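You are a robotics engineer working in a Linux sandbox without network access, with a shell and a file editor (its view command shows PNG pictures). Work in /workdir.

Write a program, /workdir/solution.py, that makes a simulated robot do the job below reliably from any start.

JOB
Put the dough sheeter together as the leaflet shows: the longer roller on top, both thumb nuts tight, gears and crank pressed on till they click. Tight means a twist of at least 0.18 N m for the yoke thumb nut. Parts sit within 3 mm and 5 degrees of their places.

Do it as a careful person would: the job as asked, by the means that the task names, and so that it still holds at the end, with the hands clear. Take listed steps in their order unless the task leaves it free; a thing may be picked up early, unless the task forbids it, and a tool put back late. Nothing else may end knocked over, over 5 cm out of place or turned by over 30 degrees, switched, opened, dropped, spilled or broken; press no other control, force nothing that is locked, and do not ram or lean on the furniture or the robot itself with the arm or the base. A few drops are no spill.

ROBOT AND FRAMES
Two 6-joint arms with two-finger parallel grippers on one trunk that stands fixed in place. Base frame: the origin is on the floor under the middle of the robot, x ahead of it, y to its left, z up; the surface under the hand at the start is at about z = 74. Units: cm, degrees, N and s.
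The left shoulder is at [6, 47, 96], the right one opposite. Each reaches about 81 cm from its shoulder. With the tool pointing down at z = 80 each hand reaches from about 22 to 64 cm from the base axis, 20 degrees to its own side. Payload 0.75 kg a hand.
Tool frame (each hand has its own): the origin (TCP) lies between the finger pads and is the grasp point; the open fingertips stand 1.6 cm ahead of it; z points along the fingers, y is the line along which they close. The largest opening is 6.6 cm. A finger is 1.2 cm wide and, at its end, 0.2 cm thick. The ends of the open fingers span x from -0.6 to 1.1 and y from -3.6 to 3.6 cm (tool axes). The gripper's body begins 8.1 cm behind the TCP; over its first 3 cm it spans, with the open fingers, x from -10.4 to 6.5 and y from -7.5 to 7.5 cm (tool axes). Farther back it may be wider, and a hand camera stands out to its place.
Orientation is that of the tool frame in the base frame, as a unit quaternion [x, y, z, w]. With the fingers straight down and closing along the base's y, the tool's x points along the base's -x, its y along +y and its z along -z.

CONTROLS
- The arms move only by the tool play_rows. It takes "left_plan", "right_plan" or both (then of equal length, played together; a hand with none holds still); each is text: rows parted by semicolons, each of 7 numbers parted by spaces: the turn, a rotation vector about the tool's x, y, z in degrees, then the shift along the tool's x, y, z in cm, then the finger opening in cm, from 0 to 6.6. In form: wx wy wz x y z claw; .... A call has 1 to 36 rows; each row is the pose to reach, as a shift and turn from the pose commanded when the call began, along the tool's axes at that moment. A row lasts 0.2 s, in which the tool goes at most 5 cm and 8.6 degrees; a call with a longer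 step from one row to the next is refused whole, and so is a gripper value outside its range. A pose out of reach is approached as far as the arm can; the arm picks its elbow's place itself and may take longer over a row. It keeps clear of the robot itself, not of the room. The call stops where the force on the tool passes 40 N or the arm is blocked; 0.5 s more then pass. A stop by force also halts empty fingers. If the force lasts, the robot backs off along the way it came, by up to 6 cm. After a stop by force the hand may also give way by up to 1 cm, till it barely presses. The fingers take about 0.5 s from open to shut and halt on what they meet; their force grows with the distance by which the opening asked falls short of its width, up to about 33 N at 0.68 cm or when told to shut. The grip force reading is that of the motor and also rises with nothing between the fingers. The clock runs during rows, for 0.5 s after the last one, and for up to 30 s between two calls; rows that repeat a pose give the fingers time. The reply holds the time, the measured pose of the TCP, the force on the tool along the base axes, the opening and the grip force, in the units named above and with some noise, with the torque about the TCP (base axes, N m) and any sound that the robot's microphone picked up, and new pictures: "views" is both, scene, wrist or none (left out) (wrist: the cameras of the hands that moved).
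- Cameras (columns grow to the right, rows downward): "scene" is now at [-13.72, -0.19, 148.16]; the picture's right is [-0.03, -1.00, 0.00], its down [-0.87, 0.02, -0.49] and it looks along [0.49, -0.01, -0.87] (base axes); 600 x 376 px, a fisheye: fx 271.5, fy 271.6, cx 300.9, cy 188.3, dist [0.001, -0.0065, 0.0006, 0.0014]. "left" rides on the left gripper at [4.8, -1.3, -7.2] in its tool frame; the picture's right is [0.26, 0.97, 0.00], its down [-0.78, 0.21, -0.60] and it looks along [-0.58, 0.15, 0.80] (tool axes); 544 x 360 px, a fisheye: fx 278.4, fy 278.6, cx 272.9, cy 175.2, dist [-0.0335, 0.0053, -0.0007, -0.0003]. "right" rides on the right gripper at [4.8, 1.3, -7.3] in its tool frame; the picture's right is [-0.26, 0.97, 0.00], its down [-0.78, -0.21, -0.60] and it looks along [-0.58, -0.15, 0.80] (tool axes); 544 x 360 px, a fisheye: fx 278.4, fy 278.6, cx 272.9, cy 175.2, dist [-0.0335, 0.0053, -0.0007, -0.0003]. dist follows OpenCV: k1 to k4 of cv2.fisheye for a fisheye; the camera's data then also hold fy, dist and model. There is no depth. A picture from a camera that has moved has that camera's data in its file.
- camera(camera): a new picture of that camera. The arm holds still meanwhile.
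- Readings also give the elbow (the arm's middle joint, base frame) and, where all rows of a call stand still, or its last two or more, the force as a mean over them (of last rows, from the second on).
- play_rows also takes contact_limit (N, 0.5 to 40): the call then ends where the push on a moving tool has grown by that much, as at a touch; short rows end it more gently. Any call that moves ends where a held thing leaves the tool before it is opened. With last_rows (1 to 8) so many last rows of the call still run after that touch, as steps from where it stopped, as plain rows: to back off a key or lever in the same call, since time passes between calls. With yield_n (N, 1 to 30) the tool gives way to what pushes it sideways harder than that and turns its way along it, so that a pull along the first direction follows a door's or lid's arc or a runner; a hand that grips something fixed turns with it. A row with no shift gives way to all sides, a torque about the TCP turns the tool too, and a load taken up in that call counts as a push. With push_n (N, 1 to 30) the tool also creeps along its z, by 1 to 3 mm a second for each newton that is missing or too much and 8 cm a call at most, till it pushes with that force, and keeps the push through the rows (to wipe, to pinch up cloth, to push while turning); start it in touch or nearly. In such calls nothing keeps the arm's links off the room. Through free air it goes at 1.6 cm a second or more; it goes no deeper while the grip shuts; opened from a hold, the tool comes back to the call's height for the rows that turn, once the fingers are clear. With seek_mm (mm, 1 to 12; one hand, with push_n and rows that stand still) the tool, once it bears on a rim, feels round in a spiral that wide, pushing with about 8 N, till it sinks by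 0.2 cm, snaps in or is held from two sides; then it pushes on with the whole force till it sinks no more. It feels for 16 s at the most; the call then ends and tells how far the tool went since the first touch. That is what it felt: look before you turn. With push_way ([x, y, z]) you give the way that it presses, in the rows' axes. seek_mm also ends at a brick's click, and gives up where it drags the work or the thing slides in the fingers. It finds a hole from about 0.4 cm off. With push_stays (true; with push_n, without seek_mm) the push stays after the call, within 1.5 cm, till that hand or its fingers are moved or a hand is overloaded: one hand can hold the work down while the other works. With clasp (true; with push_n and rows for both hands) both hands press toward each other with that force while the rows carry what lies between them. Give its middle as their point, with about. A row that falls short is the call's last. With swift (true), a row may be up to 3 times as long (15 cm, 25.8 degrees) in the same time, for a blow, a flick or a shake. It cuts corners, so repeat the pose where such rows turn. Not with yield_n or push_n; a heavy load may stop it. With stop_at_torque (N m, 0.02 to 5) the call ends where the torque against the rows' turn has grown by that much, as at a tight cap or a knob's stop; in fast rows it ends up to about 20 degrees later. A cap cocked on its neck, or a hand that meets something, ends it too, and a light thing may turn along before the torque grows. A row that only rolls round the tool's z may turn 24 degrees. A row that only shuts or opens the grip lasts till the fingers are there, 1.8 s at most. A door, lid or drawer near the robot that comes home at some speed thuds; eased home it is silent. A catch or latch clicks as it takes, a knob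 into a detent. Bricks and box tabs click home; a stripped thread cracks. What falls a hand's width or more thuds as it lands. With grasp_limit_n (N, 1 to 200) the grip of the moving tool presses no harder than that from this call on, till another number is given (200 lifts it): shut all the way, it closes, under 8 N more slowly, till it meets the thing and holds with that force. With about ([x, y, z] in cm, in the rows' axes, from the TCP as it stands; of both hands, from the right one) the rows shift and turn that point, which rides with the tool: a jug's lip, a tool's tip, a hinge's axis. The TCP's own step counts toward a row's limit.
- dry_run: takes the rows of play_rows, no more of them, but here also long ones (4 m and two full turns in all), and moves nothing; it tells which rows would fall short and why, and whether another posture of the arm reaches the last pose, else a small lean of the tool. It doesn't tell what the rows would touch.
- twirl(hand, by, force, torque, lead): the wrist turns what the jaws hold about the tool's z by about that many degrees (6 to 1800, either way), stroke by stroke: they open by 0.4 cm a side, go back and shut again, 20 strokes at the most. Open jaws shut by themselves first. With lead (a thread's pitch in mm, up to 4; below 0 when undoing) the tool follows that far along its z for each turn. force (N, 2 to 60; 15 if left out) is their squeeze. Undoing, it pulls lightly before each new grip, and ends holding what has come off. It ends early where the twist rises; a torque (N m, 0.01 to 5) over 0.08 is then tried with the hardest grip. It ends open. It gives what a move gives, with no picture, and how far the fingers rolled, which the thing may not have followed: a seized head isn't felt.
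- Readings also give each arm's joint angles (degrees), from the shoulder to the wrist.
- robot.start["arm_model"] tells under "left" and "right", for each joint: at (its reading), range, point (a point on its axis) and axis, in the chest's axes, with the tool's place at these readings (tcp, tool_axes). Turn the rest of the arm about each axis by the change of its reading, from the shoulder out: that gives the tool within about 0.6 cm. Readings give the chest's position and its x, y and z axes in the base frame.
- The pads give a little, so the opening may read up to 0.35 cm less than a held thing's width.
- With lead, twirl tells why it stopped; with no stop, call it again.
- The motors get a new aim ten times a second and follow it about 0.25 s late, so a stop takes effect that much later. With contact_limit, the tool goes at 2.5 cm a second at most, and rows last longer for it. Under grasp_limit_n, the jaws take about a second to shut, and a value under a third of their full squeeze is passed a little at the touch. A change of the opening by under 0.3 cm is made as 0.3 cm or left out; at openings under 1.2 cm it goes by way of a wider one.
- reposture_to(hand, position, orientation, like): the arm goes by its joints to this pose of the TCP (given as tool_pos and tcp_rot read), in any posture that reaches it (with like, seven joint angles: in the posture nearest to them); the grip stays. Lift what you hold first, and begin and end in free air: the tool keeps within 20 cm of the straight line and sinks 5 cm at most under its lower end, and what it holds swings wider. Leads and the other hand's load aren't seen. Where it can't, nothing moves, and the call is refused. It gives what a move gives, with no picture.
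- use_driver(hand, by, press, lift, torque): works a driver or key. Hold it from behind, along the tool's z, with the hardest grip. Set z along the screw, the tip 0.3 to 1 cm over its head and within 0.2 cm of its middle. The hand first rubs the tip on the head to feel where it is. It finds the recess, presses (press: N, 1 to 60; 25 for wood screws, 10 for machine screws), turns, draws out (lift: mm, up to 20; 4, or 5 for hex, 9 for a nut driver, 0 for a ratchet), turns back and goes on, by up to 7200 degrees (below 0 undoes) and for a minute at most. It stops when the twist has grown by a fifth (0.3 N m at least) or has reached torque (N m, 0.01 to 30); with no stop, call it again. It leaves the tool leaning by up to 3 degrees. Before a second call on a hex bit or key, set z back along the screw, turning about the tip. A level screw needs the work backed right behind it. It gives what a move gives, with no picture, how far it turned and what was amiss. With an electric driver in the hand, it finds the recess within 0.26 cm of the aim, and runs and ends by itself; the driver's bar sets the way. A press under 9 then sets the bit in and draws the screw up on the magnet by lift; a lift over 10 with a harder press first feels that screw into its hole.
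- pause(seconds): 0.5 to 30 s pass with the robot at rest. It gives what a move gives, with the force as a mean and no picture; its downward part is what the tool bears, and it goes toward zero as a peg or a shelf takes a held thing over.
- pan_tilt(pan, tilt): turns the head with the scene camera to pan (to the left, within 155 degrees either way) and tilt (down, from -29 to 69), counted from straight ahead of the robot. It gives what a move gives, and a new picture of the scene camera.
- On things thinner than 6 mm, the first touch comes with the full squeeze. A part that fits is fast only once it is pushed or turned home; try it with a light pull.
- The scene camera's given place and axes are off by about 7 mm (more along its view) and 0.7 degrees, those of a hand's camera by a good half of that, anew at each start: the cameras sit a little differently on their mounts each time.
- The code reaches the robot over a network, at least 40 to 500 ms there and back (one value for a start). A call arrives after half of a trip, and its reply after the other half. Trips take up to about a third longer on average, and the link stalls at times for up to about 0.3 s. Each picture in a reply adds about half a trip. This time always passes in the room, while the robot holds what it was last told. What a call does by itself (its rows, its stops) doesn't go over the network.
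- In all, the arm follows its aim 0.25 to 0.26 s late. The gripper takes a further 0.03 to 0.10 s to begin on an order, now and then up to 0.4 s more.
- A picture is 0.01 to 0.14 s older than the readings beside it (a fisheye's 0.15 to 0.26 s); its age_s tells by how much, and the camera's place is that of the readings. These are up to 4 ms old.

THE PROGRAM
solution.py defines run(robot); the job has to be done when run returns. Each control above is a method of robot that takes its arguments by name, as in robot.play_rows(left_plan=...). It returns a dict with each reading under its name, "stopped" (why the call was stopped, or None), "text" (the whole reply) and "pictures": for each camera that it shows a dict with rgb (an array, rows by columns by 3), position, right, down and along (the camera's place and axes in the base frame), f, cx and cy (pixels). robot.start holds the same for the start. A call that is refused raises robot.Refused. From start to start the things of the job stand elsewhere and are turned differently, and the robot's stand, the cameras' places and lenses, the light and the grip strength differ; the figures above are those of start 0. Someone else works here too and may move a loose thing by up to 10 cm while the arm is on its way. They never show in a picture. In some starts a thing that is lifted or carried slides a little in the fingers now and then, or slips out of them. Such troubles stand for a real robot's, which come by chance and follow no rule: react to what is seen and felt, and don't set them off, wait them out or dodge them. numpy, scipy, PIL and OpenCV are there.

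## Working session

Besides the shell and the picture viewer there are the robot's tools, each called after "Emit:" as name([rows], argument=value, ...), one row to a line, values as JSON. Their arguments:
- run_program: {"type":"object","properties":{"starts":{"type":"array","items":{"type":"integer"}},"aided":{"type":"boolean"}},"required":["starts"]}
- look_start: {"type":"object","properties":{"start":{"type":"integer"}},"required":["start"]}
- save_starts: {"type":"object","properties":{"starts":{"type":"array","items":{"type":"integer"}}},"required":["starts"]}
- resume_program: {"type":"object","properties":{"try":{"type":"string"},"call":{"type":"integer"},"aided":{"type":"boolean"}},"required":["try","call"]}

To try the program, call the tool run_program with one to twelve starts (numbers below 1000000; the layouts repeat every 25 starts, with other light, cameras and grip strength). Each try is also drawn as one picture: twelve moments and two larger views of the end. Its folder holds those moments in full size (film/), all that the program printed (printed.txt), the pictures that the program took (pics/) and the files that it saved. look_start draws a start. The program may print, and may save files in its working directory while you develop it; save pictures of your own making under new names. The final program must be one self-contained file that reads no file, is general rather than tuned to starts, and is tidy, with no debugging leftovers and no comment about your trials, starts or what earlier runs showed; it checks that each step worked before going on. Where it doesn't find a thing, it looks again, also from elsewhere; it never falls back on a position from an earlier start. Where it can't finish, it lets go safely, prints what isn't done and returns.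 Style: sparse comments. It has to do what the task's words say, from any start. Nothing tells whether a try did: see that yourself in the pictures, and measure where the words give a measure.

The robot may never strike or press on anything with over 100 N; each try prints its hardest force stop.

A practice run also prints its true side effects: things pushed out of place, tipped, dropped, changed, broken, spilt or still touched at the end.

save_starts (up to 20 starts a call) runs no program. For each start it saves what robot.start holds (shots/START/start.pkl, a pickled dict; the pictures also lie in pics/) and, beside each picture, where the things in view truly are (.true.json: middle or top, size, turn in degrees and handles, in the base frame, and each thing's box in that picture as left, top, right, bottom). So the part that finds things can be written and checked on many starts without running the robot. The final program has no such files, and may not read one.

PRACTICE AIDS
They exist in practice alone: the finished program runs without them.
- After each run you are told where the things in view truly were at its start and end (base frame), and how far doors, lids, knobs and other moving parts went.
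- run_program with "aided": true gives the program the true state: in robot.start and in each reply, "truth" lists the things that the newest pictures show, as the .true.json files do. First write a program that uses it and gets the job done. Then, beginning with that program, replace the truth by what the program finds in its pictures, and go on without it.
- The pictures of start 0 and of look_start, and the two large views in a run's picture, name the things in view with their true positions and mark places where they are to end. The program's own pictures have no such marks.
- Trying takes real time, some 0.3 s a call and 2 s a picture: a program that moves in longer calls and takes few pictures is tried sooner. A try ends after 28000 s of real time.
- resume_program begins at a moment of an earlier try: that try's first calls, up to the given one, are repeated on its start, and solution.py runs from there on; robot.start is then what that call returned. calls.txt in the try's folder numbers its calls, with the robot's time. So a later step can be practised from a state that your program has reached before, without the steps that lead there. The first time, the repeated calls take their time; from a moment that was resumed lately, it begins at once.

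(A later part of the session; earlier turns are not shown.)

Emit:
run_program(starts=[137,138,139,140,141,142,143,144,145,146,147,154])

```text
start 137: the program ran to its end; ended at 1259 s after 505 calls; force stops 0; side effects: none; picture: runs/053_start137/film.png
truly, at the start (base frame, cm): brass bottom bearing middle [30.8, 32.1, 74.7], turned -144.0 degrees; brass bottom bearing middle [28.7, -17.1, 74.7], turned 92.0 degrees; white middle bearing middle [23.9, 18.4, 75.9], turned 89.0 degrees; white middle bearing middle [40.6, 40.9, 75.9], turned 124.0 degrees; black top bearing middle [24.1, 39.0, 75.7], turned 105.0 degrees; black top bearing middle [28.0, 11.9, 75.7], turned 9.0 degrees; lower sheeter roller middle [44.4, 22.4, 76.6], turned -13.0 degrees; upper sheeter roller middle [51.7, 20.0, 76.6], turned 167.0 degrees; green sheeter yoke middle [46.2, -33.5, 74.5], turned -148.0 degrees; green sheeter yoke middle [57.3, -44.3, 74.5], turned 129.0 degrees; yoke thumb nut middle [53.8, -15.7, 74.6], turned 27.0 degrees; white sheeter gear middle [22.3, -3.2, 75.1], turned 7.0 degrees; red sheeter gear middle [56.3, -27.9, 75.1], turned 74.0 degrees; sheeter crank middle [44.8, -23.7, 75.0], turned -179.0 degrees; roller rest middle [48.4, 22.5, 74.7], turned -103.0 degrees; dough sheeter leaflet middle [70.9, 5.3, 87.3], turned -84.0 degrees
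truly, at the end (base frame, cm): black top bearing middle [40.0, -12.4, 87.0], turned 90.0 degrees; black top bearing middle [40.0, 2.5, 87.0], turned -90.0 degrees; lower sheeter roller middle [40.0, -5.9, 81.6], turned 0.0 degrees; upper sheeter roller middle [40.0, -6.7, 85.3], turned 180.0 degrees; green sheeter yoke middle [40.0, 2.4, 89.3], turned 90.0 degrees; green sheeter yoke middle [39.9, -12.5, 89.3], turned 90.0 degrees; yoke thumb nut middle [37.3, -12.4, 90.4], turned 110.0 degrees; yoke thumb nut middle [37.3, 2.4, 90.4], turned -24.0 degrees; white sheeter gear middle [40.0, -14.8, 81.6], turned 0.0 degrees; red sheeter gear middle [40.0, -14.8, 85.3], turned 180.0 degrees; sheeter crank middle [39.9, -18.9, 82.3], turned 178.0 degrees
DONE
t 1258.9 cpu 75 views 86 MB 220

start 138: the program ran to its end; ended at 1573 s after 688 calls; force stops 0; side effects: none; picture: runs/053_start138/film.png
truly, at the start (base frame, cm): brass bottom bearing middle [30.8, 2.7, 74.7], turned -111.0 degrees; brass bottom bearing middle [42.8, 12.1, 74.7], turned -123.0 degrees; white middle bearing middle [60.4, 11.8, 75.9], turned 72.0 degrees; white middle bearing middle [65.7, 26.4, 75.9], turned -37.0 degrees; black top bearing middle [39.3, -0.7, 75.7], turned -146.0 degrees; black top bearing middle [41.0, 35.0, 75.7], turned 36.0 degrees; lower sheeter roller middle [48.8, 30.7, 76.6], turned 4.0 degrees; upper sheeter roller middle [56.5, 30.6, 76.6], turned -176.0 degrees; green sheeter yoke middle [48.9, -16.5, 74.5], turned -110.0 degrees; green sheeter yoke middle [40.0, -32.0, 74.5], turned -79.0 degrees; yoke thumb nut middle [38.6, -21.7, 74.6], turned -138.0 degrees; yoke thumb nut middle [37.2, -11.6, 74.6], turned 158.0 degrees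; white sheeter gear middle [34.5, -38.6, 75.1], turned -134.0 degrees; red sheeter gear middle [62.1, -19.4, 75.1], turned 141.0 degrees; sheeter crank middle [59.3, -32.4, 75.0], turned -169.0 degrees; roller rest middle [52.6, 31.9, 74.7], turned -86.0 degrees
truly, at the end (base frame, cm): brass bottom bearing middle [50.0, -7.4, 80.9], turned -90.0 degrees; white middle bearing middle [50.0, -7.4, 83.5], turned 90.0 degrees; white middle bearing middle [50.0, 7.4, 83.5], turned -90.0 degrees; black top bearing middle [50.0, -7.4, 87.0], turned -90.0 degrees; black top bearing middle [50.0, 7.4, 87.0], turned -90.0 degrees; lower sheeter roller middle [50.0, -0.9, 81.6], turned -180.0 degrees; upper sheeter roller middle [49.9, -1.7, 85.3], turned -180.0 degrees; green sheeter yoke middle [50.1, -7.3, 89.3], turned 90.0 degrees; green sheeter yoke middle [50.1, 7.3, 89.3], turned 90.0 degrees; yoke thumb nut middle [47.3, -7.4, 90.4], turned -41.0 degrees; yoke thumb nut middle [47.3, 7.4, 90.4], turned 143.0 degrees; red sheeter gear middle [49.9, -9.8, 85.3], turned -180.0 degrees; sheeter crank middle [49.8, -13.9, 82.3], turned 180.0 degrees; roller rest middle [52.8, 31.9, 74.7], turned -86.0 degrees
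SETBACK left yoke rm stopped: stopped in row 7 (left hand): the held thing left the tool call 272
DONE
t 1572.9 cpu 100 views 104 MB 210

start 139: the program ran to its end; ended at 1553 s after 668 calls; force stops 0; side effects: none; picture: runs/053_start139/film.png
truly, at the start (base frame, cm): brass bottom bearing middle [33.3, -15.1, 74.7], turned 67.0 degrees; brass bottom bearing middle [54.7, 19.5, 74.7], turned 14.0 degrees; white middle bearing middle [33.5, 33.0, 75.9], turned 42.0 degrees; white middle bearing middle [35.8, 40.3, 75.9], turned -34.0 degrees; black top bearing middle [39.0, 20.7, 75.7], turned 104.0 degrees; black top bearing middle [59.8, 21.3, 75.7], turned -11.0 degrees; lower sheeter roller middle [48.9, 37.1, 76.6], turned 6.0 degrees; upper sheeter roller middle [56.6, 37.2, 76.6], turned -174.0 degrees; green sheeter yoke middle [66.7, -28.5, 74.5], turned 32.0 degrees; yoke thumb nut middle [59.1, -17.0, 74.6], turned 129.0 degrees; yoke thumb nut middle [59.7, -3.6, 74.6], turned 23.0 degrees; white sheeter gear middle [28.9, -29.7, 75.1], turned 151.0 degrees; red sheeter gear middle [48.8, -9.0, 75.1], turned 10.0 degrees; sheeter crank middle [50.7, -29.1, 75.0], turned 10.0 degrees; roller rest middle [52.6, 38.4, 74.7], turned -84.0 degrees
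truly, at the end (base frame, cm): black top bearing middle [45.0, 12.4, 87.0], turned 90.0 degrees; black top bearing middle [45.0, -2.5, 87.0], turned 90.0 degrees; lower sheeter roller middle [45.0, 4.1, 81.6], turned 0.0 degrees; upper sheeter roller middle [45.0, 3.3, 85.3], turned 180.0 degrees; green sheeter yoke middle [45.0, 12.3, 89.3], turned -90.0 degrees; green sheeter yoke middle [45.0, -2.4, 89.3], turned -90.0 degrees; yoke thumb nut middle [42.3, 12.4, 90.4], turned -163.0 degrees; yoke thumb nut middle [42.3, -2.4, 90.4], turned -47.0 degrees; white sheeter gear middle [45.0, -4.8, 81.6], turned 0.0 degrees; red sheeter gear middle [45.0, -4.8, 85.3], turned 0.0 degrees; sheeter crank middle [45.0, -8.9, 82.3], turned 5.0 degrees; roller rest middle [52.5, 38.4, 74.7], turned -84.0 degrees
  push yoke [63.5   4.81 74.5 ] 7.34 True ('left', array([ 1.27, -7.05]), array([64.23, -1.95, 74.5 ])) call 213
  efforts 38.1 inf
DONE
t 1552.6 cpu 104 views 98 MB 221

start 140: the program ran to its end; ended at 1467 s after 544 calls; force stops 0; side effects: none; picture: runs/053_start140/film.png
truly, at the start (base frame, cm): brass bottom bearing middle [26.4, 0.1, 74.7], turned 89.0 degrees; brass bottom bearing middle [43.7, 15.0, 74.7], turned -13.0 degrees; white middle bearing middle [31.7, 17.6, 75.9], turned 160.0 degrees; white middle bearing middle [58.1, 18.3, 75.9], turned 11.0 degrees; black top bearing middle [30.4, 29.6, 75.7], turned 46.0 degrees; black top bearing middle [29.4, 41.1, 75.7], turned 78.0 degrees; lower sheeter roller middle [42.9, 30.8, 76.6], turned 8.0 degrees; upper sheeter roller middle [50.6, 31.1, 76.6], turned -172.0 degrees; green sheeter yoke middle [41.5, -40.0, 74.5], turned 166.0 degrees; green sheeter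 yoke middle [24.7, -38.0, 74.5], turned -101.0 degrees; yoke thumb nut middle [52.2, -36.0, 74.6], turned 67.0 degrees; yoke thumb nut middle [46.3, -15.1, 74.6], turned -163.0 degrees; white sheeter gear middle [53.6, -20.1, 75.1], turned -27.0 degrees; red sheeter gear middle [28.0, -23.7, 75.1], turned 15.0 degrees; sheeter crank middle [64.9, -25.0, 75.0], turned 39.0 degrees; roller rest middle [46.6, 32.2, 74.7], turned -82.0 degrees
truly, at the end (base frame, cm): black top bearing middle [40.0, 7.5, 87.0], turned -90.0 degrees; black top bearing middle [40.0, -7.4, 87.0], turned -90.0 degrees; lower sheeter roller middle [40.0, -0.9, 81.6], turned 0.0 degrees; upper sheeter roller middle [40.0, -1.7, 85.3], turned 180.0 degrees; green sheeter yoke middle [40.0, 7.5, 89.3], turned 90.0 degrees; green sheeter yoke middle [40.1, -7.4, 89.3], turned 90.0 degrees; yoke thumb nut middle [37.3, -7.4, 90.4], turned 150.0 degrees; yoke thumb nut middle [37.3, 7.4, 90.4], turned -167.0 degrees; white sheeter gear middle [40.0, -9.8, 81.6], turned 0.0 degrees; red sheeter gear middle [39.9, -9.7, 85.3], turned 180.0 degrees; sheeter crank middle [39.9, -13.9, 82.3], turned 176.0 degrees; roller rest middle [46.4, 32.2, 74.7], turned -82.0 degrees
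DONE
t 1467.1 cpu 94 views 100 MB 220

start 141: the program ran to its end; ended at 1975 s after 672 calls; force stops 0; side effects: none; picture: runs/053_start141/film.png
truly, at the start (base frame, cm): brass bottom bearing middle [55.9, 23.0, 74.7], turned -98.0 degrees; brass bottom bearing middle [58.3, 36.2, 74.7], turned 122.0 degrees; white middle bearing middle [72.3, 43.0, 75.9], turned 4.0 degrees; white middle bearing middle [61.1, 29.6, 75.9], turned 92.0 degrees; black top bearing middle [32.2, 10.6, 75.7], turned 25.0 degrees; black top bearing middle [42.0, 20.8, 75.7], turned -35.0 degrees; lower sheeter roller middle [39.6, 39.3, 76.6], turned -13.0 degrees; upper sheeter roller middle [46.9, 36.8, 76.6], turned 166.0 degrees; green sheeter yoke middle [67.2, -35.2, 74.5], turned 43.0 degrees; yoke thumb nut middle [51.1, -11.7, 74.6], turned -40.0 degrees; yoke thumb nut middle [63.3, -6.2, 74.6], turned 92.0 degrees; white sheeter gear middle [57.5, -26.5, 75.1], turned 103.0 degrees; red sheeter gear middle [32.5, -31.9, 75.1], turned 112.0 degrees; sheeter crank middle [33.4, -17.8, 75.0], turned -145.0 degrees; roller rest middle [43.5, 39.3, 74.7], turned -104.0 degrees
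truly, at the end (base frame, cm): black top bearing middle [45.0, -2.4, 87.0], turned -90.0 degrees; black top bearing middle [45.0, 12.5, 87.0], turned 90.0 degrees; lower sheeter roller middle [45.0, 4.1, 81.6], turned 0.0 degrees; upper sheeter roller middle [45.0, 3.3, 85.3], turned 180.0 degrees; green sheeter yoke middle [45.1, 12.3, 89.3], turned -90.0 degrees; green sheeter yoke middle [45.1, -2.3, 89.3], turned -90.0 degrees; yoke thumb nut middle [42.3, 12.4, 90.4], turned -52.0 degrees; yoke thumb nut middle [42.3, -2.4, 90.4], turned 93.0 degrees; white sheeter gear middle [45.0, -4.8, 81.6], turned 0.0 degrees; red sheeter gear middle [45.0, -4.8, 85.3], turned 0.0 degrees; sheeter crank middle [45.0, -8.9, 82.3], turned 179.0 degrees; roller rest middle [43.4, 39.3, 74.7], turned -103.0 degrees
  push yoke [59.05  5.65 74.5 ] 7.57 True ('right', array([2.04, 3.57]), array([60.03,  8.95, 74.5 ])) call 236
  efforts inf 36.0
  push yoke [59.05  5.65 74.5 ] 10.33 False ('right', array([4.71, 5.72]), array([60.3 , 10.06, 74.5 ])) call 259
  efforts 48.76 35.96
  push yoke [58.98  5.77 74.5 ] 8.17 False ('right', array([4.63, 2.78]), array([61.2 ,  8.63, 74.5 ])) call 266
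  efforts 44.52 33.31
  push yoke [60.24  8.22 74.5 ] 4.02 False ('right', array([2.5 , 2.24]), array([60.66,  9.8 , 74.5 ])) call 272
  efforts 40.58 39.6
  push yoke [60.34  8.57 74.5 ] 3.28 False ('right', array([1.05, 2.09]), array([60.69, 10.1 , 74.5 ])) call 282
  efforts 40.5 37.78
  push yoke [60.2  8.9 74.5] 3.32 False ('right', array([0.36, 2.02]), array([60.62, 10.16, 74.5 ])) call 293
  efforts 46.9 39.11
  push yoke [60.47  9.36 74.5 ] 2.39 False ('right', array([0.69, 1.33]), array([60.82, 10.47, 74.5 ])) call 300
  efforts 43.92 39.32
  push yoke [60.53  9.63 74.5 ] 1.76 False ('right', array([1.6 , 0.65]), array([60.78, 10.28, 74.5 ])) call 310
  efforts 42.07 40.72
  push yoke [60.59  9.8  74.5 ] 2.9 False ('right', array([1.1 , 1.86]), array([60.94, 10.91, 74.5 ])) call 318
  efforts 41.52 37.88
  push yoke [60.62 10.09 74.5 ] 2.8 False ('right', array([0.91, 1.19]), array([61.  , 11.14, 74.5 ])) call 328
  efforts 42.24 39.83
  push yoke [60.89 10.74 74.5 ] 2.32 False ('right', array([1.03, 1.09]), array([61.17, 11.63, 74.5 ])) call 339
  efforts 40.13 40.06
  push yoke [61.12 10.96 74.5 ] 1.55 False ('right', array([0.6 , 1.37]), array([61.26, 11.58, 74.5 ])) call 347
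  efforts 36.4 38.72
DONE
t 1974.7 cpu 240 views 142 MB 220

start 142: the program ran to its end; ended at 1562 s after 663 calls; force stops 0; side effects: none; picture: runs/053_start142/film.png
truly, at the start (base frame, cm): brass bottom bearing middle [31.2, -10.9, 74.7], turned 118.0 degrees; brass bottom bearing middle [53.9, -17.5, 74.7], turned 91.0 degrees; white middle bearing middle [53.8, 0.8, 75.9], turned -113.0 degrees; white middle bearing middle [31.4, 5.2, 75.9], turned -19.0 degrees; black top bearing middle [36.8, 5.8, 75.7], turned 9.0 degrees; black top bearing middle [29.8, -5.6, 75.7], turned -99.0 degrees; lower sheeter roller middle [44.0, 19.4, 76.6], turned -2.0 degrees; upper sheeter roller middle [51.6, 18.5, 76.6], turned 178.0 degrees; green sheeter yoke middle [41.7, -28.7, 74.5], turned -92.0 degrees; green sheeter yoke middle [22.9, -13.1, 74.5], turned 168.0 degrees; yoke thumb nut middle [35.7, -57.2, 74.6], turned 26.0 degrees; yoke thumb nut middle [54.5, -29.8, 74.6], turned -71.0 degrees; white sheeter gear middle [45.6, -35.8, 75.1], turned -53.0 degrees; red sheeter gear middle [48.1, -57.0, 75.1], turned 14.0 degrees; sheeter crank middle [33.8, -39.1, 75.0], turned -63.0 degrees; roller rest middle [47.8, 20.3, 74.7], turned -92.0 degrees
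truly, at the end (base frame, cm): brass bottom bearing middle [40.0, -2.6, 80.9], turned 90.0 degrees; brass bottom bearing middle [40.0, -17.4, 80.9], turned 90.0 degrees; white middle bearing middle [40.0, -17.4, 83.5], turned 90.0 degrees; white middle bearing middle [40.0, -2.5, 83.5], turned -90.0 degrees; black top bearing middle [40.0, -17.4, 87.0], turned 90.0 degrees; lower sheeter roller middle [40.0, -10.9, 81.6], turned 0.0 degrees; upper sheeter roller middle [40.0, -11.7, 85.3], turned 180.0 degrees; green sheeter yoke middle [40.0, -2.6, 89.3], turned 90.0 degrees; green sheeter yoke middle [40.0, -17.5, 89.3], turned -90.0 degrees; yoke thumb nut middle [37.3, -2.6, 90.4], turned -77.0 degrees; yoke thumb nut middle [37.3, -17.4, 90.4], turned 21.0 degrees; red sheeter gear middle [40.0, -19.8, 85.3], turned 180.0 degrees; sheeter crank middle [40.0, -23.9, 82.3], turned 171.0 degrees
DONE
t 1561.9 cpu 122 views 116 MB 221

start 143: the program ran to its end; ended at 2064 s after 726 calls; force stops 0; side effects: none; picture: runs/053_start143/film.png
truly, at the start (base frame, cm): brass bottom bearing middle [48.0, 31.5, 74.7], turned -74.0 degrees; brass bottom bearing middle [38.9, -5.6, 74.7], turned -67.0 degrees; white middle bearing middle [36.8, 6.1, 75.9], turned 37.0 degrees; white middle bearing middle [47.4, 6.1, 75.9], turned -66.0 degrees; black top bearing middle [38.6, 26.4, 75.7], turned 96.0 degrees; black top bearing middle [61.3, 3.1, 75.7], turned -46.0 degrees; lower sheeter roller middle [53.6, 18.8, 76.6], turned -1.0 degrees; upper sheeter roller middle [61.3, 17.9, 76.6], turned 179.0 degrees; green sheeter yoke middle [55.6, -32.4, 74.5], turned 173.0 degrees; green sheeter yoke middle [42.4, -42.8, 74.5],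 turned 122.0 degrees; yoke thumb nut middle [44.9, -34.3, 74.6], turned -36.0 degrees; yoke thumb nut middle [73.1, -38.7, 74.6], turned 62.0 degrees; white sheeter gear middle [37.0, -22.4, 75.1], turned -120.0 degrees; red sheeter gear middle [37.8, -35.7, 75.1], turned 94.0 degrees; roller rest middle [57.5, 19.6, 74.7], turned -91.0 degrees
truly, at the end (base frame, cm): brass bottom bearing middle [50.0, -17.4, 80.9], turned 90.0 degrees; brass bottom bearing middle [50.0, -2.6, 80.9], turned -90.0 degrees; white middle bearing middle [50.0, -2.6, 83.5], turned -90.0 degrees; white middle bearing middle [50.0, -17.5, 83.5], turned -90.0 degrees; black top bearing middle [50.0, -2.6, 87.0], turned -90.0 degrees; black top bearing middle [50.0, -17.4, 87.0], turned -90.0 degrees; lower sheeter roller middle [50.0, -10.9, 81.6], turned -180.0 degrees; upper sheeter roller middle [50.0, -11.7, 85.3], turned -180.0 degrees; green sheeter yoke middle [50.0, -17.4, 89.3], turned 90.0 degrees; green sheeter yoke middle [50.1, -2.5, 89.3], turned -90.0 degrees; yoke thumb nut middle [47.3, -2.6, 90.4], turned -131.0 degrees; yoke thumb nut middle [47.3, -17.4, 90.4], turned 147.0 degrees; red sheeter gear middle [50.0, -19.8, 85.3], turned -180.0 degrees; sheeter crank middle [50.1, -23.9, 82.3], turned 1.0 degrees
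  push crank [ 64.49 -12.01  75.01] 12.55 True ('right', array([ 1.75, -7.  ]), array([ 66.18, -18.05,  75.01])) call 327
  efforts inf 45.49
  push crank [ 64.44 -11.89  75.01] 5.46 False ('right', array([ 2.95, -2.05]), array([ 66.9 , -12.64,  75.01])) call 338
  efforts inf inf
  push crank [ 66.29 -11.99  75.01] 9.88 False ('right', array([-0.56, -8.11]), array([ 66.24, -18.43,  75.01])) call 349
  efforts inf 40.09
  push crank [ 66.11 -18.25  75.01] 16.38 False ('right', array([-5.08, -7.31]), array([ 62.28, -25.24,  75.01])) call 356
  efforts 46.9 27.76
DONE
t 2063.8 cpu 190 views 128 MB 219

start 144: the program ran to its end; ended at 1854 s after 672 calls; force stops 0; side effects: none; picture: runs/053_start144/film.png
truly, at the start (base frame, cm): brass bottom bearing middle [56.2, 4.7, 74.7], turned -104.0 degrees; brass bottom bearing middle [28.6, 28.0, 74.7], turned 116.0 degrees; white middle bearing middle [22.6, -8.9, 75.9], turned -23.0 degrees; white middle bearing middle [46.2, 6.3, 75.9], turned 123.0 degrees; black top bearing middle [37.5, 18.2, 75.7], turned 88.0 degrees; black top bearing middle [24.1, 1.8, 75.7], turned 155.0 degrees; lower sheeter roller middle [46.7, 22.7, 76.6], turned -2.0 degrees; upper sheeter roller middle [54.4, 21.8, 76.6], turned 178.0 degrees; green sheeter yoke middle [33.1, -24.5, 74.5], turned 96.0 degrees; green sheeter yoke middle [33.9, -41.2, 74.5], turned 52.0 degrees; yoke thumb nut middle [45.6, -32.6, 74.6], turned 166.0 degrees; yoke thumb nut middle [47.8, -43.3, 74.6], turned 17.0 degrees; white sheeter gear middle [38.9, 5.9, 75.1], turned -41.0 degrees; red sheeter gear middle [55.1, -18.8, 75.1], turned -75.0 degrees; sheeter crank middle [65.2, -49.3, 75.0], turned -1.0 degrees;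 roller rest middle [50.6, 23.6, 74.7], turned -92.0 degrees
truly, at the end (base frame, cm): brass bottom bearing middle [40.0, -17.4, 80.9], turned 90.0 degrees; white middle bearing middle [40.0, -2.5, 83.5], turned 90.0 degrees; white middle bearing middle [40.0, -17.4, 83.5], turned -90.0 degrees; black top bearing middle [40.0, -17.4, 87.0], turned -90.0 degrees; black top bearing middle [40.0, -2.5, 87.0], turned 90.0 degrees; lower sheeter roller middle [40.0, -10.9, 81.6], turned 0.0 degrees; upper sheeter roller middle [40.0, -11.7, 85.3], turned 180.0 degrees; green sheeter yoke middle [40.1, -17.3, 89.3], turned -90.0 degrees; green sheeter yoke middle [40.0, -2.6, 89.3], turned -90.0 degrees; yoke thumb nut middle [37.3, -2.6, 90.4], turned 93.0 degrees; yoke thumb nut middle [37.3, -17.4, 90.4], turned 89.0 degrees; white sheeter gear middle [40.0, -19.8, 81.6], turned 0.0 degrees; red sheeter gear middle [40.0, -19.8, 85.3], turned 180.0 degrees; sheeter crank middle [40.0, -23.9, 82.3], turned 2.0 degrees
  push bottom bearing [56.76  4.84 74.7 ] 7.55 True ('left', array([-6.79,  7.92]), array([50.85, 11.49, 74.7 ])) call 102
  efforts 41.41 15.45
  push bottom bearing [56.76  4.84 74.7 ] 6.26 False ('left', array([-6.73,  6.13]), array([51.31, 10.29, 74.7 ])) call 125
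  efforts 46.75 16.61
DONE
t 1853.7 cpu 156 views 124 MB 220

start 145: the program ran to its end; ended at 1452 s after 609 calls; force stops 0; side effects: none; picture: runs/053_start145/film.png
truly, at the start (base frame, cm): brass bottom bearing middle [33.0, 32.3, 74.7], turned -170.0 degrees; brass bottom bearing middle [58.9, 3.9, 74.7], turned 21.0 degrees; white middle bearing middle [28.1, 9.4, 75.9], turned -5.0 degrees; white middle bearing middle [50.0, 13.6, 75.9], turned -89.0 degrees; black top bearing middle [24.8, 40.5, 75.7], turned 24.0 degrees; black top bearing middle [40.5, 13.9, 75.7], turned -107.0 degrees; lower sheeter roller middle [45.9, 30.4, 76.6], turned -10.0 degrees; upper sheeter roller middle [53.3, 28.3, 76.6], turned 170.0 degrees; green sheeter yoke middle [25.9, -17.9, 74.5], turned 94.0 degrees; green sheeter yoke middle [42.3, -17.2, 74.5], turned 131.0 degrees; yoke thumb nut middle [56.2, -28.8, 74.6], turned 150.0 degrees; yoke thumb nut middle [46.4, -40.5, 74.6], turned -149.0 degrees; white sheeter gear middle [25.4, -6.0, 75.1], turned 161.0 degrees; red sheeter gear middle [37.3, -42.6, 75.1], turned 47.0 degrees; sheeter crank middle [45.5, -32.0, 75.0], turned -68.0 degrees; roller rest middle [49.8, 30.6, 74.7], turned -100.0 degrees
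truly, at the end (base frame, cm): black top bearing middle [40.0, 7.5, 87.0], turned -90.0 degrees; black top bearing middle [40.0, -7.4, 87.0], turned -90.0 degrees; lower sheeter roller middle [40.0, -0.9, 81.6], turned 0.0 degrees; upper sheeter roller middle [40.1, -1.7, 85.3], turned 180.0 degrees; green sheeter yoke middle [40.1, 7.4, 89.3], turned -90.0 degrees; green sheeter yoke middle [40.1, -7.4, 89.3], turned 89.0 degrees; yoke thumb nut middle [37.3, -7.4, 90.4], turned -129.0 degrees; yoke thumb nut middle [37.3, 7.4, 90.4], turned -12.0 degrees; white sheeter gear middle [40.0, -9.8, 81.6], turned 0.0 degrees; red sheeter gear middle [40.0, -9.8, 85.3], turned 180.0 degrees; sheeter crank middle [40.1, -13.9, 82.3], turned 1.0 degrees; roller rest middle [49.7, 30.6, 74.7], turned -101.0 degrees
SETBACK lower roller the lower roller does not go down call 124
DONE
t 1451.7 cpu 82 views 99 MB 221

start 146: the program ran to its end; ended at 1487 s after 606 calls; force stops 0; side effects: none; picture: runs/053_start146/film.png
truly, at the start (base frame, cm): brass bottom bearing middle [41.9, -4.1, 74.7], turned 62.0 degrees; brass bottom bearing middle [31.3, -16.0, 74.7], turned 170.0 degrees; white middle bearing middle [25.1, -28.8, 75.9], turned -76.0 degrees; black top bearing middle [30.8, -2.0, 75.7], turned -20.0 degrees; black top bearing middle [59.0, 16.9, 75.7], turned -67.0 degrees; lower sheeter roller middle [42.6, 10.7, 76.6], turned 14.0 degrees; upper sheeter roller middle [50.2, 11.9, 76.6], turned -166.0 degrees; green sheeter yoke middle [48.8, -40.6, 74.5], turned -72.0 degrees; green sheeter yoke middle [57.9, -32.4, 74.5], turned -56.0 degrees; yoke thumb nut middle [27.2, -48.1, 74.6], turned 97.0 degrees; yoke thumb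 nut middle [38.9, -56.7, 74.6], turned -112.0 degrees; white sheeter gear middle [24.3, -6.3, 75.1], turned -75.0 degrees; red sheeter gear middle [37.6, -47.4, 75.1], turned -102.0 degrees; sheeter crank middle [51.9, -60.3, 75.0], turned 49.0 degrees; roller rest middle [46.0, 12.6, 74.7], turned -76.0 degrees
truly, at the end (base frame, cm): brass bottom bearing middle [40.0, -12.5, 80.9], turned -90.0 degrees; white middle bearing middle [40.0, -12.5, 83.5], turned -90.0 degrees; white middle bearing middle [40.0, -27.4, 83.5], turned -90.0 degrees; black top bearing middle [40.0, -27.4, 87.0], turned -90.0 degrees; lower sheeter roller middle [40.0, -20.9, 81.6], turned -180.0 degrees; upper sheeter roller middle [39.9, -21.7, 85.3], turned -180.0 degrees; green sheeter yoke middle [40.0, -27.4, 89.3], turned -90.0 degrees; green sheeter yoke middle [40.1, -12.6, 89.3], turned -89.0 degrees; yoke thumb nut middle [37.3, -27.4, 90.4], turned -180.0 degrees; yoke thumb nut middle [37.3, -12.6, 90.4], turned -38.0 degrees; white sheeter gear middle [40.0, -29.8, 81.6], turned 0.0 degrees; red sheeter gear middle [40.0, -29.8, 85.3], turned 0.0 degrees; sheeter crank middle [39.9, -33.9, 82.3], turned 178.0 degrees
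DONE
t 1486.7 cpu 107 views 107 MB 213

start 147: the program ran to its end; ended at 1574 s after 585 calls; force stops 0; side effects: none; picture: runs/053_start147/film.png
truly, at the start (base frame, cm): brass bottom bearing middle [24.1, -4.6, 74.7], turned -77.0 degrees; brass bottom bearing middle [53.6, -6.3, 74.7], turned 92.0 degrees; white middle bearing middle [24.2, 7.0, 75.9], turned 173.0 degrees; white middle bearing middle [27.2, 40.1, 75.9], turned 120.0 degrees; black top bearing middle [30.7, 21.5, 75.7], turned -77.0 degrees; black top bearing middle [30.3, 0.2, 75.7], turned 44.0 degrees; lower sheeter roller middle [43.9, 35.4, 76.6], turned -33.0 degrees; upper sheeter roller middle [49.9, 30.6, 76.6], turned 147.0 degrees; green sheeter yoke middle [36.3, -25.5, 74.5], turned -20.0 degrees; green sheeter yoke middle [30.4, -45.4, 74.5], turned 146.0 degrees; yoke thumb nut middle [54.6, -43.8, 74.6], turned -55.0 degrees; yoke thumb nut middle [41.5, -16.2, 74.6], turned 108.0 degrees; white sheeter gear middle [50.1, -14.8, 75.1], turned -139.0 degrees; red sheeter gear middle [32.3, -16.7, 75.1], turned 107.0 degrees; sheeter crank middle [42.3, -39.5, 75.0], turned -108.0 degrees; roller rest middle [47.6, 34.1, 74.7], turned -123.0 degrees
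truly, at the end (base frame, cm): black top bearing middle [40.0, 7.5, 87.0], turned 90.0 degrees; black top bearing middle [40.0, -7.4, 87.0], turned 90.0 degrees; lower sheeter roller middle [40.0, -0.9, 81.6], turned 0.0 degrees; upper sheeter roller middle [39.9, -1.7, 85.3], turned 180.0 degrees; green sheeter yoke middle [40.0, 7.4, 89.3], turned -90.0 degrees; green sheeter yoke middle [40.1, -7.3, 89.3], turned -90.0 degrees; yoke thumb nut middle [37.3, 7.4, 90.4], turned 98.0 degrees; yoke thumb nut middle [37.3, -7.4, 90.4], turned 49.0 degrees; red sheeter gear middle [39.9, -9.7, 85.3], turned 0.0 degrees; sheeter crank middle [39.9, -13.9, 82.3], turned 178.0 degrees; roller rest middle [47.4, 34.2, 74.7], turned -123.0 degrees
SETBACK right bottom bearing m stopped: stopped in row 8 (right hand): the held thing left the tool call 104
  push bottom bearing [56.1  -2.54 74.7 ] 14.29 True ('right', array([-4.72, -8.79]), array([ 51.09, -10.71,  74.7 ])) call 109
  efforts 39.76 20.79
  push bottom bearing [56.1  -2.54 74.7 ] 13.71 False ('right', array([ 1.89, -8.98]), array([57.58, -9.56, 74.7 ])) call 117
  efforts 45.76 7.01
SETBACK left yoke m stopped: stopped in row 7 (right hand): the held thing left the tool call 289
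DONE
t 1573.4 cpu 124 views 106 MB 221

start 154: the program ran to its end; ended at 2400 s after 925 calls; force stops 1, the hardest at 40 N; side effects: none; picture: runs/053_start154/film.png
truly, at the start (base frame, cm): brass bottom bearing middle [35.7, 2.2, 74.7], turned -3.0 degrees; brass bottom bearing middle [41.9, 22.2, 74.7], turned -6.0 degrees; white middle bearing middle [34.3, 10.0, 75.9], turned -147.0 degrees; white middle bearing middle [46.6, 42.9, 75.9], turned 83.0 degrees; black top bearing middle [34.6, 19.8, 75.7], turned -105.0 degrees; lower sheeter roller middle [58.2, 29.9, 76.6], turned -34.0 degrees; upper sheeter roller middle [64.1, 25.0, 76.6], turned 146.0 degrees; green sheeter yoke middle [46.3, -32.9, 74.5], turned 13.0 degrees; green sheeter yoke middle [57.3, -46.8, 74.5], turned 71.0 degrees; yoke thumb nut middle [38.8, -48.1, 74.6], turned 82.0 degrees; yoke thumb nut middle [40.1, -39.0, 74.6], turned -19.0 degrees; white sheeter gear middle [54.4, -21.8, 75.1], turned 89.0 degrees; sheeter crank middle [75.5, -40.3, 75.0], turned -74.0 degrees; roller rest middle [61.9, 28.5, 74.7], turned -124.0 degrees
truly, at the end (base frame, cm): brass bottom bearing middle [50.0, 2.5, 80.9], turned 90.0 degrees; white middle bearing middle [50.0, 2.5, 83.5], turned -90.0 degrees; black top bearing middle [50.0, 2.5, 87.0], turned 90.0 degrees; lower sheeter roller middle [50.0, -5.9, 81.6], turned 0.0 degrees; upper sheeter roller middle [50.0, -6.7, 85.3], turned -180.0 degrees; green sheeter yoke middle [50.1, -12.3, 89.3], turned -90.0 degrees; green sheeter yoke middle [50.1, 2.3, 89.3], turned -90.0 degrees; yoke thumb nut middle [47.3, 2.4, 90.4], turned 60.0 degrees; yoke thumb nut middle [47.3, -12.4, 90.4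], turned -122.0 degrees; red sheeter gear middle [50.0, -14.7, 85.3], turned -180.0 degrees; sheeter crank middle [50.0, -18.9, 82.3], turned 178.0 degrees
  push top bearing [63.96 -1.96 75.7 ] 3.85 True ('left', array([ 4.81, -3.89]), array([67.53, -4.74, 75.7 ])) call 235
  efforts inf inf
SETBACK right top bearing m stopped: stopped in row 5 (right hand): the held thing left the tool call 243
  push top bearing [63.96 -1.96 75.7 ] 3.11 True ('right', array([-0.12,  1.9 ]), array([63.69, -0.69, 75.7 ])) call 248
  efforts inf inf
  push top bearing [63.96 -1.96 75.7 ] 3.65 False ('right', array([0.35, 2.04]), array([63.72, -0.51, 75.7 ])) call 255
  efforts inf inf
  push top bearing [63.75 -0.7  75.7 ] 2.59 False ('right', array([-0.49,  1.42]), array([63.41,  0.3 , 75.7 ])) call 265
  efforts inf 43.84
  push top bearing [63.71 -0.27 75.7 ] 2.07 False ('right', array([-0.52,  1.41]), array([63.37,  0.58, 75.7 ])) call 277
  efforts inf 44.82
  push top bearing [63.71 -0.27 75.7 ] 2.56 False ('right', array([-0.1,  1.5]), array([63.38,  0.71, 75.7 ])) call 280
  efforts inf 48.25
  push top bearing [63.81  0.53 75.7 ] 8.67 True ('left', array([4.29, 2.67]), array([66.1 ,  3.36, 75.7 ])) call 291
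  efforts 43.01 36.38
  push top bearing [63.81  0.53 75.7 ] 13.71 False ('left', array([ 4.12, 11.08]), array([68.97,  6.59, 75.7 ])) call 307
  efforts 43.94 inf
  push top bearing [63.81  0.53 75.7 ] 9.79 True ('left', array([3.3 , 3.51]), array([65.97,  3.69, 75.7 ])) call 314
  efforts 48.43 36.6
  push top bearing [63.81  0.53 75.7 ] 13.64 False ('left', array([3.81, 5.01]), array([67.  ,  5.07, 75.7 ])) call 321
  efforts 44.75 36.78
SETBACK right thumb nut no thumb nut was found call 664
DONE
t 2399.7 cpu 354 views 163 MB 220
```

```bash
cd /workdir; grep -n -i "force\|stopp" runs/053_start154/calls.txt | head; grep -n "SETBACK\|== check" runs/053_start154/log.txt; awk '/checkpoint s11/,/checkpoint s12/' runs/053_start154/log.txt | cut -c1-220 | head -90
```

```text
1:== checkpoint cal after call 37
2:== checkpoint s0 after call 60
26:== checkpoint s1 after call 78
50:== checkpoint s2 after call 97
85:== checkpoint s3 after call 136
113:== checkpoint s4 after call 158
141:== checkpoint s5 after call 181
176:== checkpoint s6 after call 216
201:== checkpoint s7 after call 235
210:SETBACK right top bearing m stopped: stopped in row 5 (right hand): the held thing left the tool call 243
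315:== checkpoint s8 after call 378
340:== checkpoint s9 after call 397
365:== checkpoint s10 after call 417
458:== checkpoint s11 after call 621
459:SETBACK right thumb nut no thumb nut was found call 664
550:== checkpoint s12 after call 855
573:== checkpoint s13 after call 880
601:== checkpoint s14 after call 904
== checkpoint s11 after call 621
SETBACK right thumb nut no thumb nut was found call 664
right thumb nut cost 0.06 right direct [ 40.74 -39.39  74.6 ] t 1888.5 call 679
  [view 146 table]
  hover [ 0.09  0.11  0.   -0.   -0.01  0.4 ] 13.66 16
  at part [-0.09  0.04 -0.17  0.24 -0.07 -0.42] open 4.9
  width 2.48 of 2.5 z [-0.04  0.13 -0.99] [0.6 0.3 5.1]
  [view 147 hold]
  hold  [ 0.02 -0.   -0.   -0.01  0.02 -0.04] q 0.65 | loose [ 0.04  0.01 -0.09  0.1  -3.45 -0.08] 0.65
  [view 148 hold]
  hold  [ 0.03 -0.   -0.01 -0.01 -0.05 -0.03] q 0.65 | loose [ 0.05  0.01 -0.07  0.01 -1.47 -0.04] 0.66
  frame [ 0.06 -0.02  0.   -0.11 -0.05 -0.08] q 0.72 167.95
  short -0.0 z [ 0.13  0.03 -0.99] right
  lined up [ 0.07  0.03  1.87  0.35 -0.56  0.11]
  feel 1.2 left 0.65 [-0.04 -0.    0.65  0.14 -0.2  -0.16] [-2.6 -1.4  6.7]
  feel 1.2 left 0.65 [-0.04 -0.    0.65  0.14 -0.2  -0.16] [-2.6 -1.4  6.7]
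  feel 1.2 left 0.65 [-0.04 -0.    0.65  0.14 -0.2  -0.16] [-2.6 -1.4  6.7]
  feel 1.2 left 0.65 [-0.04 -0.    0.65  0.14 -0.2  -0.16] [-2.6 -1.4  6.7]
  down 0.65 [-0.04 -0.    0.65  0.14 -0.2  -0.16] [-2.6 -1.4  6.7]
  [view 149 seated]
  frame [-0.02  0.01  0.   -0.1  -0.   -0.06] q 0.74 173.38
  seated 0.67 58.62 0.84 short 0.56
tighten right [-0.  0. -1.] 320
  [view 150 seated]
  frame [ 0.05 -0.01 -0.   -0.04 -0.01 -0.04] q 0.73 80.59
  seated 0.67 59.59 0.86 short 0.69
  at [0.07 0.08 0.13 0.04 0.01 0.14]
  turned 319.67 2.39 [-0.04  0.12  0.03] [9.2 8.1 1. ] [0.03 0.07 0.03] 1959.0
  at [ 0.   -0.01  0.02 -0.08  0.02 -0.02]
  turned 319.76 2.39 [ 0.12 -0.03  0.06] [ 3.8  3.1 -0.4] [-0.02 -0.   -0.03] 1985.4
  at [0.04 0.03 0.04 0.02 0.03 0.02]
  turned 319.78 2.4 [ 0.01 -0.06  0.02] [6.3 5.  1. ] [0.03 0.05 0.03] 2010.5
  at [0.07 0.07 0.14 0.05 0.02 0.09]
  turned 320.08 2.4 [-0.01  0.04  0.03] [8.1 6.5 0.4] [ 0.   -0.04  0.1 ] 2034.8
  at [-0.01 -0.01  0.06  0.13 -0.08 -0.09]
   the right arm stopped: stopped in row 13 (right hand): the torque grew by the amount asked; the commanded pose is now the measured one
  turned 65.74 2.42 [ 0.12 -0.18 -0.04] [-2.4 -1.9  0.1] [-0.01 -0.03  0.03] 2053.1
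  at [ 0.05 -0.01 -0.06  0.01 -0.13  0.09]
   the right arm stopped: stopped in row 15 (right hand): the torque grew by the amount asked; the commanded pose is now the measured one
  turned 69.35 2.47 [ 0.15 -0.23 -0.03] [-2.2 -2.  -0.2] [ 0.02 -0.03 -0.08] 2066.4
  at [-0.06 -0.06 -0.25 -0.18  0.22  0.02]
  twist 6 5.33 [-0.14  0.17  0.04] [  2.8   1.8 -17.6] 2.48
  twist 12 11.34 [0.04 0.11 0.02] [ -4.1  -2.8 -19.8] 2.5
  twist 18 17.31 [0.11 0.07 0.05] [ -3.1  -1.2 -19.6] 2.48
  twist 24 23.39 [-0.04  0.23  0.07] [  0.    1.6 -18.7] 2.48
  twist 30 29.45 [-0.01  0.22  0.05] [  1.    2.6 -18.4] 2.48
  twist 36 35.17 [0.06 0.   0.06] [ -3.   -1.3 -19.9] 2.48
  at [ 0.01  0.02  0.08  0.17 -0.22  0.14]
   the right arm stopped: stopped in row 15 (right hand): the torque grew by the amount asked; the commanded pose is now the measured one
  turned 74.51 2.48 [ 0.11 -0.13 -0.01] [-2.1 -0.7 -1.2] [ 0.03 -0.03  0.01] 2100.3
  at [-0.08 -0.02 -0.07 -0.34  0.5  -0.13]
  twist 6 5.64 [-0.16  0.17  0.09] [ 8.2  6.3 -5.5] 2.48
  twist 12 11.61 [-0.05  0.11  0.04] [ -4.9  -4.  -11. ] 2.47
  twist 18 17.87 [-0.16  0.18  0.01] [-2.8 -2.2 -6.3] 2.47
  twist 24 23.51 [-0.14  0.21  0.03] [-3.1 -1.3 -6.3] 2.47
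  twist 30 29.51 [-0.11  0.02  0.06] [-4.4 -2.4 -9.1] 2.47
  twist 36 35.51 [ 0.02 -0.09  0.07] [ -6.7  -5.1 -12.5] 2.47
  at [ 0.05  0.06  0.05  0.09  0.1  -0.11]
   the right arm stopped: stopped in row 19 (right hand): the torque grew by the amount asked; the commanded pose is now the measured one
  turned 95.26 2.48 [ 0.01 -0.03 -0.03] [-1.  -1.1 -0.5] [ 0.03 -0.1  -0.06] 2134.2
  at [ 0.14 -0.06 -0.16  0.2  -0.05  0.13]
  twist 6 5.32 [-0.01 -0.02  0.  ] [  1.9   2.2 -15. ] 2.44
  twist 12 11.27 [ 0.02 -0.01  0.05] [  1.6   1.3 -14.6] 2.4
  twist 18 17.34 [ 0.02 -0.03  0.02] [  0.    0.7 -17.5] 2.4
  twist 24 23.25 [-0.11  0.01  0.07] [ -2.6  -2.6 -12.3] 2.39
  twist 30 29.53 [-0.1   0.09  0.05] [  1.9   1.9 -18.9] 2.39
  twist 36 35.19 [-0.07  0.1   0.03] [  1.5   1.8 -18. ] 2.39
  at [-0.03 -0.13  0.02 -0.19  0.33  0.3 ]
   the right arm stopped: stopped in row 10 (right hand): the torque grew by the amount asked; the commanded pose is now the measured one
  turned 48.85 2.39 [ 0.04 -0.06 -0.05] [-2.1 -1.1 -0.6] [-0.06  0.01  0.  ] 2166.4
  at [-0.13 -0.11  0.03 -0.3   0.42  0.4 ]
  twist 6 5.14 [-0.03  0.14  0.06] [ 3.2  3.  -8.3] 2.47
  twist 12 11.21 [-0.08  0.23  0.05] [ -0.2   0.5 -16.5] 2.47
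  twist 18 17.12 [-0.1   0.15  0.05] [-7.4 -5.5 -9.6] 2.47
  twist 24 23.1 [-0.12  0.18  0.  ] [-5.2 -3.6 -5.9] 2.47
  twist 30 28.89 [-0.15  0.17  0.05] [-7.9 -5.3 -9.6] 2.47
  twist 36 35.17 [ 0.16  0.02 -0.02] [ -8.7  -6.7 -11.7] 2.47
  at [ 0.11  0.11  0.24  0.1  -0.21  0.87]
  turned 319.08 2.42 [ 0.06 -0.11  0.01] [ 3.9  3.  -9.5] [0.02 0.06 0.08] 2205.3
  at [ 0.01  0.03  0.17  0.   -0.26  0.52]
   the right arm stopped: stopped in row 25 (right hand): the force on the tool passed its limit at 40 N (the readings are from after the stop); the commanded pose is now the measured one
  turned 134.54 0.0 [ 0.01 -0.09 -0.01] [1.6 1.  0.7] [0.21 0.03 0.63] 2228.5
  at [-0.   -0.1  -0.08 -0.1   0.07  0.16]
  twist 6 3.91 [ 0.06 -0.1   0.28] [  2.3   2.4 -14.9] 2.4
  twist 12 9.33 [0.   0.08 0.38] [  0.5  -0.4 -13.8] 2.44
  twist 18 16.34 [ 0.01 -0.02  0.25] [ -4.4  -4.5 -11.5] 2.48
  twist 24 22.45 [0.13 0.03 0.15] [ -6.9  -4.8 -11.7] 2.48
  twist 30 29.23 [-0.04  0.14  0.05] [  3.4   3.  -10.8] 2.45
  twist 36 35.22 [ 0.03 -0.02  0.02] [-6.5 -4.5 -9.7] 2.4
  [view 151 seated]
```

```bash
cd /workdir && awk '/checkpoint s2 /,/checkpoint s3/' runs/053_start145/log.txt | cut -c1-220 | head -70
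```

```text
== checkpoint s2 after call 101
lower roller cost 7.91 left direct [45.6  30.06 75.8 ] t 273.5 call 101
  [view 36 table]
  hover [ 0.3   0.12  0.79 -0.    0.04 -0.08] 7.87 16
lower roller cost 2.46 left direct [45.9  30.18 76.59] t 284.4 call 104
  [view 37 table]
  hover [-0.01  0.01 -0.01 -0.06 -0.04 -0.06] 6.74 16
  at part [-0.05 -0.08  0.01 -0.07  0.25 -0.03] open 6.0
  width 3.54 of 3.6 z [-0.02 -0.13 -0.99] [-0.1  0.1  6.7]
  [view 38 hold]
  hold  [-0.03 -0.    0.    0.01  0.07 -0.1 ] q 0.68 | loose [-0.14  0.    0.01  0.02  0.48 -0.2 ] 0.69
  [view 39 hold]
  hold SLID [ 0.   -0.04  0.01  0.   -0.01 -1.1 ] q 0.4 | loose [-0.52  0.02  0.4  -0.14  1.29  0.01] 0.7
  [view 40 hold]
  hold  [ 0.02  0.   -0.   -0.01 -0.03 -0.02] q 0.69 | loose [ 0.09 -0.   -0.01 -0.12 -0.28 -0.01] 0.68
  frame [-0.08 -0.03  0.03 -0.11  0.16  0.08] q 0.74 295.68
  short -0.0 z [ 0.92 -0.12 -0.38] left
  lined up [-0.03  0.32  2.5   2.92  0.08  0.01]
  feel 2.05 left 1.54 [ 0.01  0.52  1.54  3.04 -0.26  0.29] [-2.   2.3 -0.1]
  feel 2.05 left 1.54 [ 0.01  0.52  1.54  3.04 -0.26  0.29] [-2.   2.3 -0.1]
  feel 2.05 left 1.54 [ 0.01  0.52  1.54  3.04 -0.26  0.29] [-2.   2.3 -0.1]
  feel 2.05 left 1.54 [ 0.01  0.52  1.54  3.04 -0.26  0.29] [-2.   2.3 -0.1]
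  feel 1.4 left 0.8 [0.26 0.15 0.8  2.32 0.26 1.46] [-7.7 13.7  4.2]
SETBACK lower roller the lower roller does not go down call 124
  [view 41 hold]
  hold SLID [ 0.01 -0.04  0.02  0.01  0.03 -0.4 ] q 0.43 | loose [ 0.19 -0.01  0.36 -0.04  1.1   0.4 ] 0.74
  [view 42 hold]
  hold  [ 0.01 -0.   -0.   -0.   -0.01 -0.  ] q 0.69 | loose [ 0.03 -0.   -0.   -0.03 -0.09  0.01] 0.68
  frame [-0.08 -0.04  0.04 -0.07  0.13  0.  ] q 0.74 327.17
  short -0.0 z [ 0.86 -0.09 -0.5 ] left
  lined up [-0.    0.39  2.41  3.02  0.21  0.2 ]
  feel 2.05 left 1.43 [-0.14  0.38  1.43  2.97 -0.05 -0.12] [ 0.4 -2.1 -1.5]
  feel 2.05 left 1.43 [-0.14  0.38  1.43  2.97 -0.05 -0.12] [ 0.4 -2.1 -1.5]
  feel 2.05 left 1.43 [-0.14  0.38  1.43  2.97 -0.05 -0.12] [ 0.4 -2.1 -1.5]
  feel 2.05 left 1.43 [-0.14  0.38  1.43  2.97 -0.05 -0.12] [ 0.4 -2.1 -1.5]
  feel 1.4 left 0.68 [ 0.1  -0.09  0.68  3.16 -0.04  0.27] [-2.   7.4 -1.2]
  feel 1.4 left 0.68 [ 0.1  -0.09  0.68  3.16 -0.04  0.27] [-2.   7.4 -1.2]
  feel 1.4 left 0.68 [ 0.1  -0.09  0.68  3.16 -0.04  0.27] [-2.   7.4 -1.2]
  feel 1.4 left 0.68 [ 0.1  -0.09  0.68  3.16 -0.04  0.27] [-2.   7.4 -1.2]
  down -0.02 [ 0.1  -0.04 -0.02  0.26 -0.65 -0.34] [-1.4 -1.9  4.4]
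  [view 43 seated]
  frame [-0.04 -0.03  0.03 -0.07  0.03  0.03] q 0.73 432.1
  seated 0.71 64.53 0.89 short 0.03
== checkpoint s3 after call 139
```

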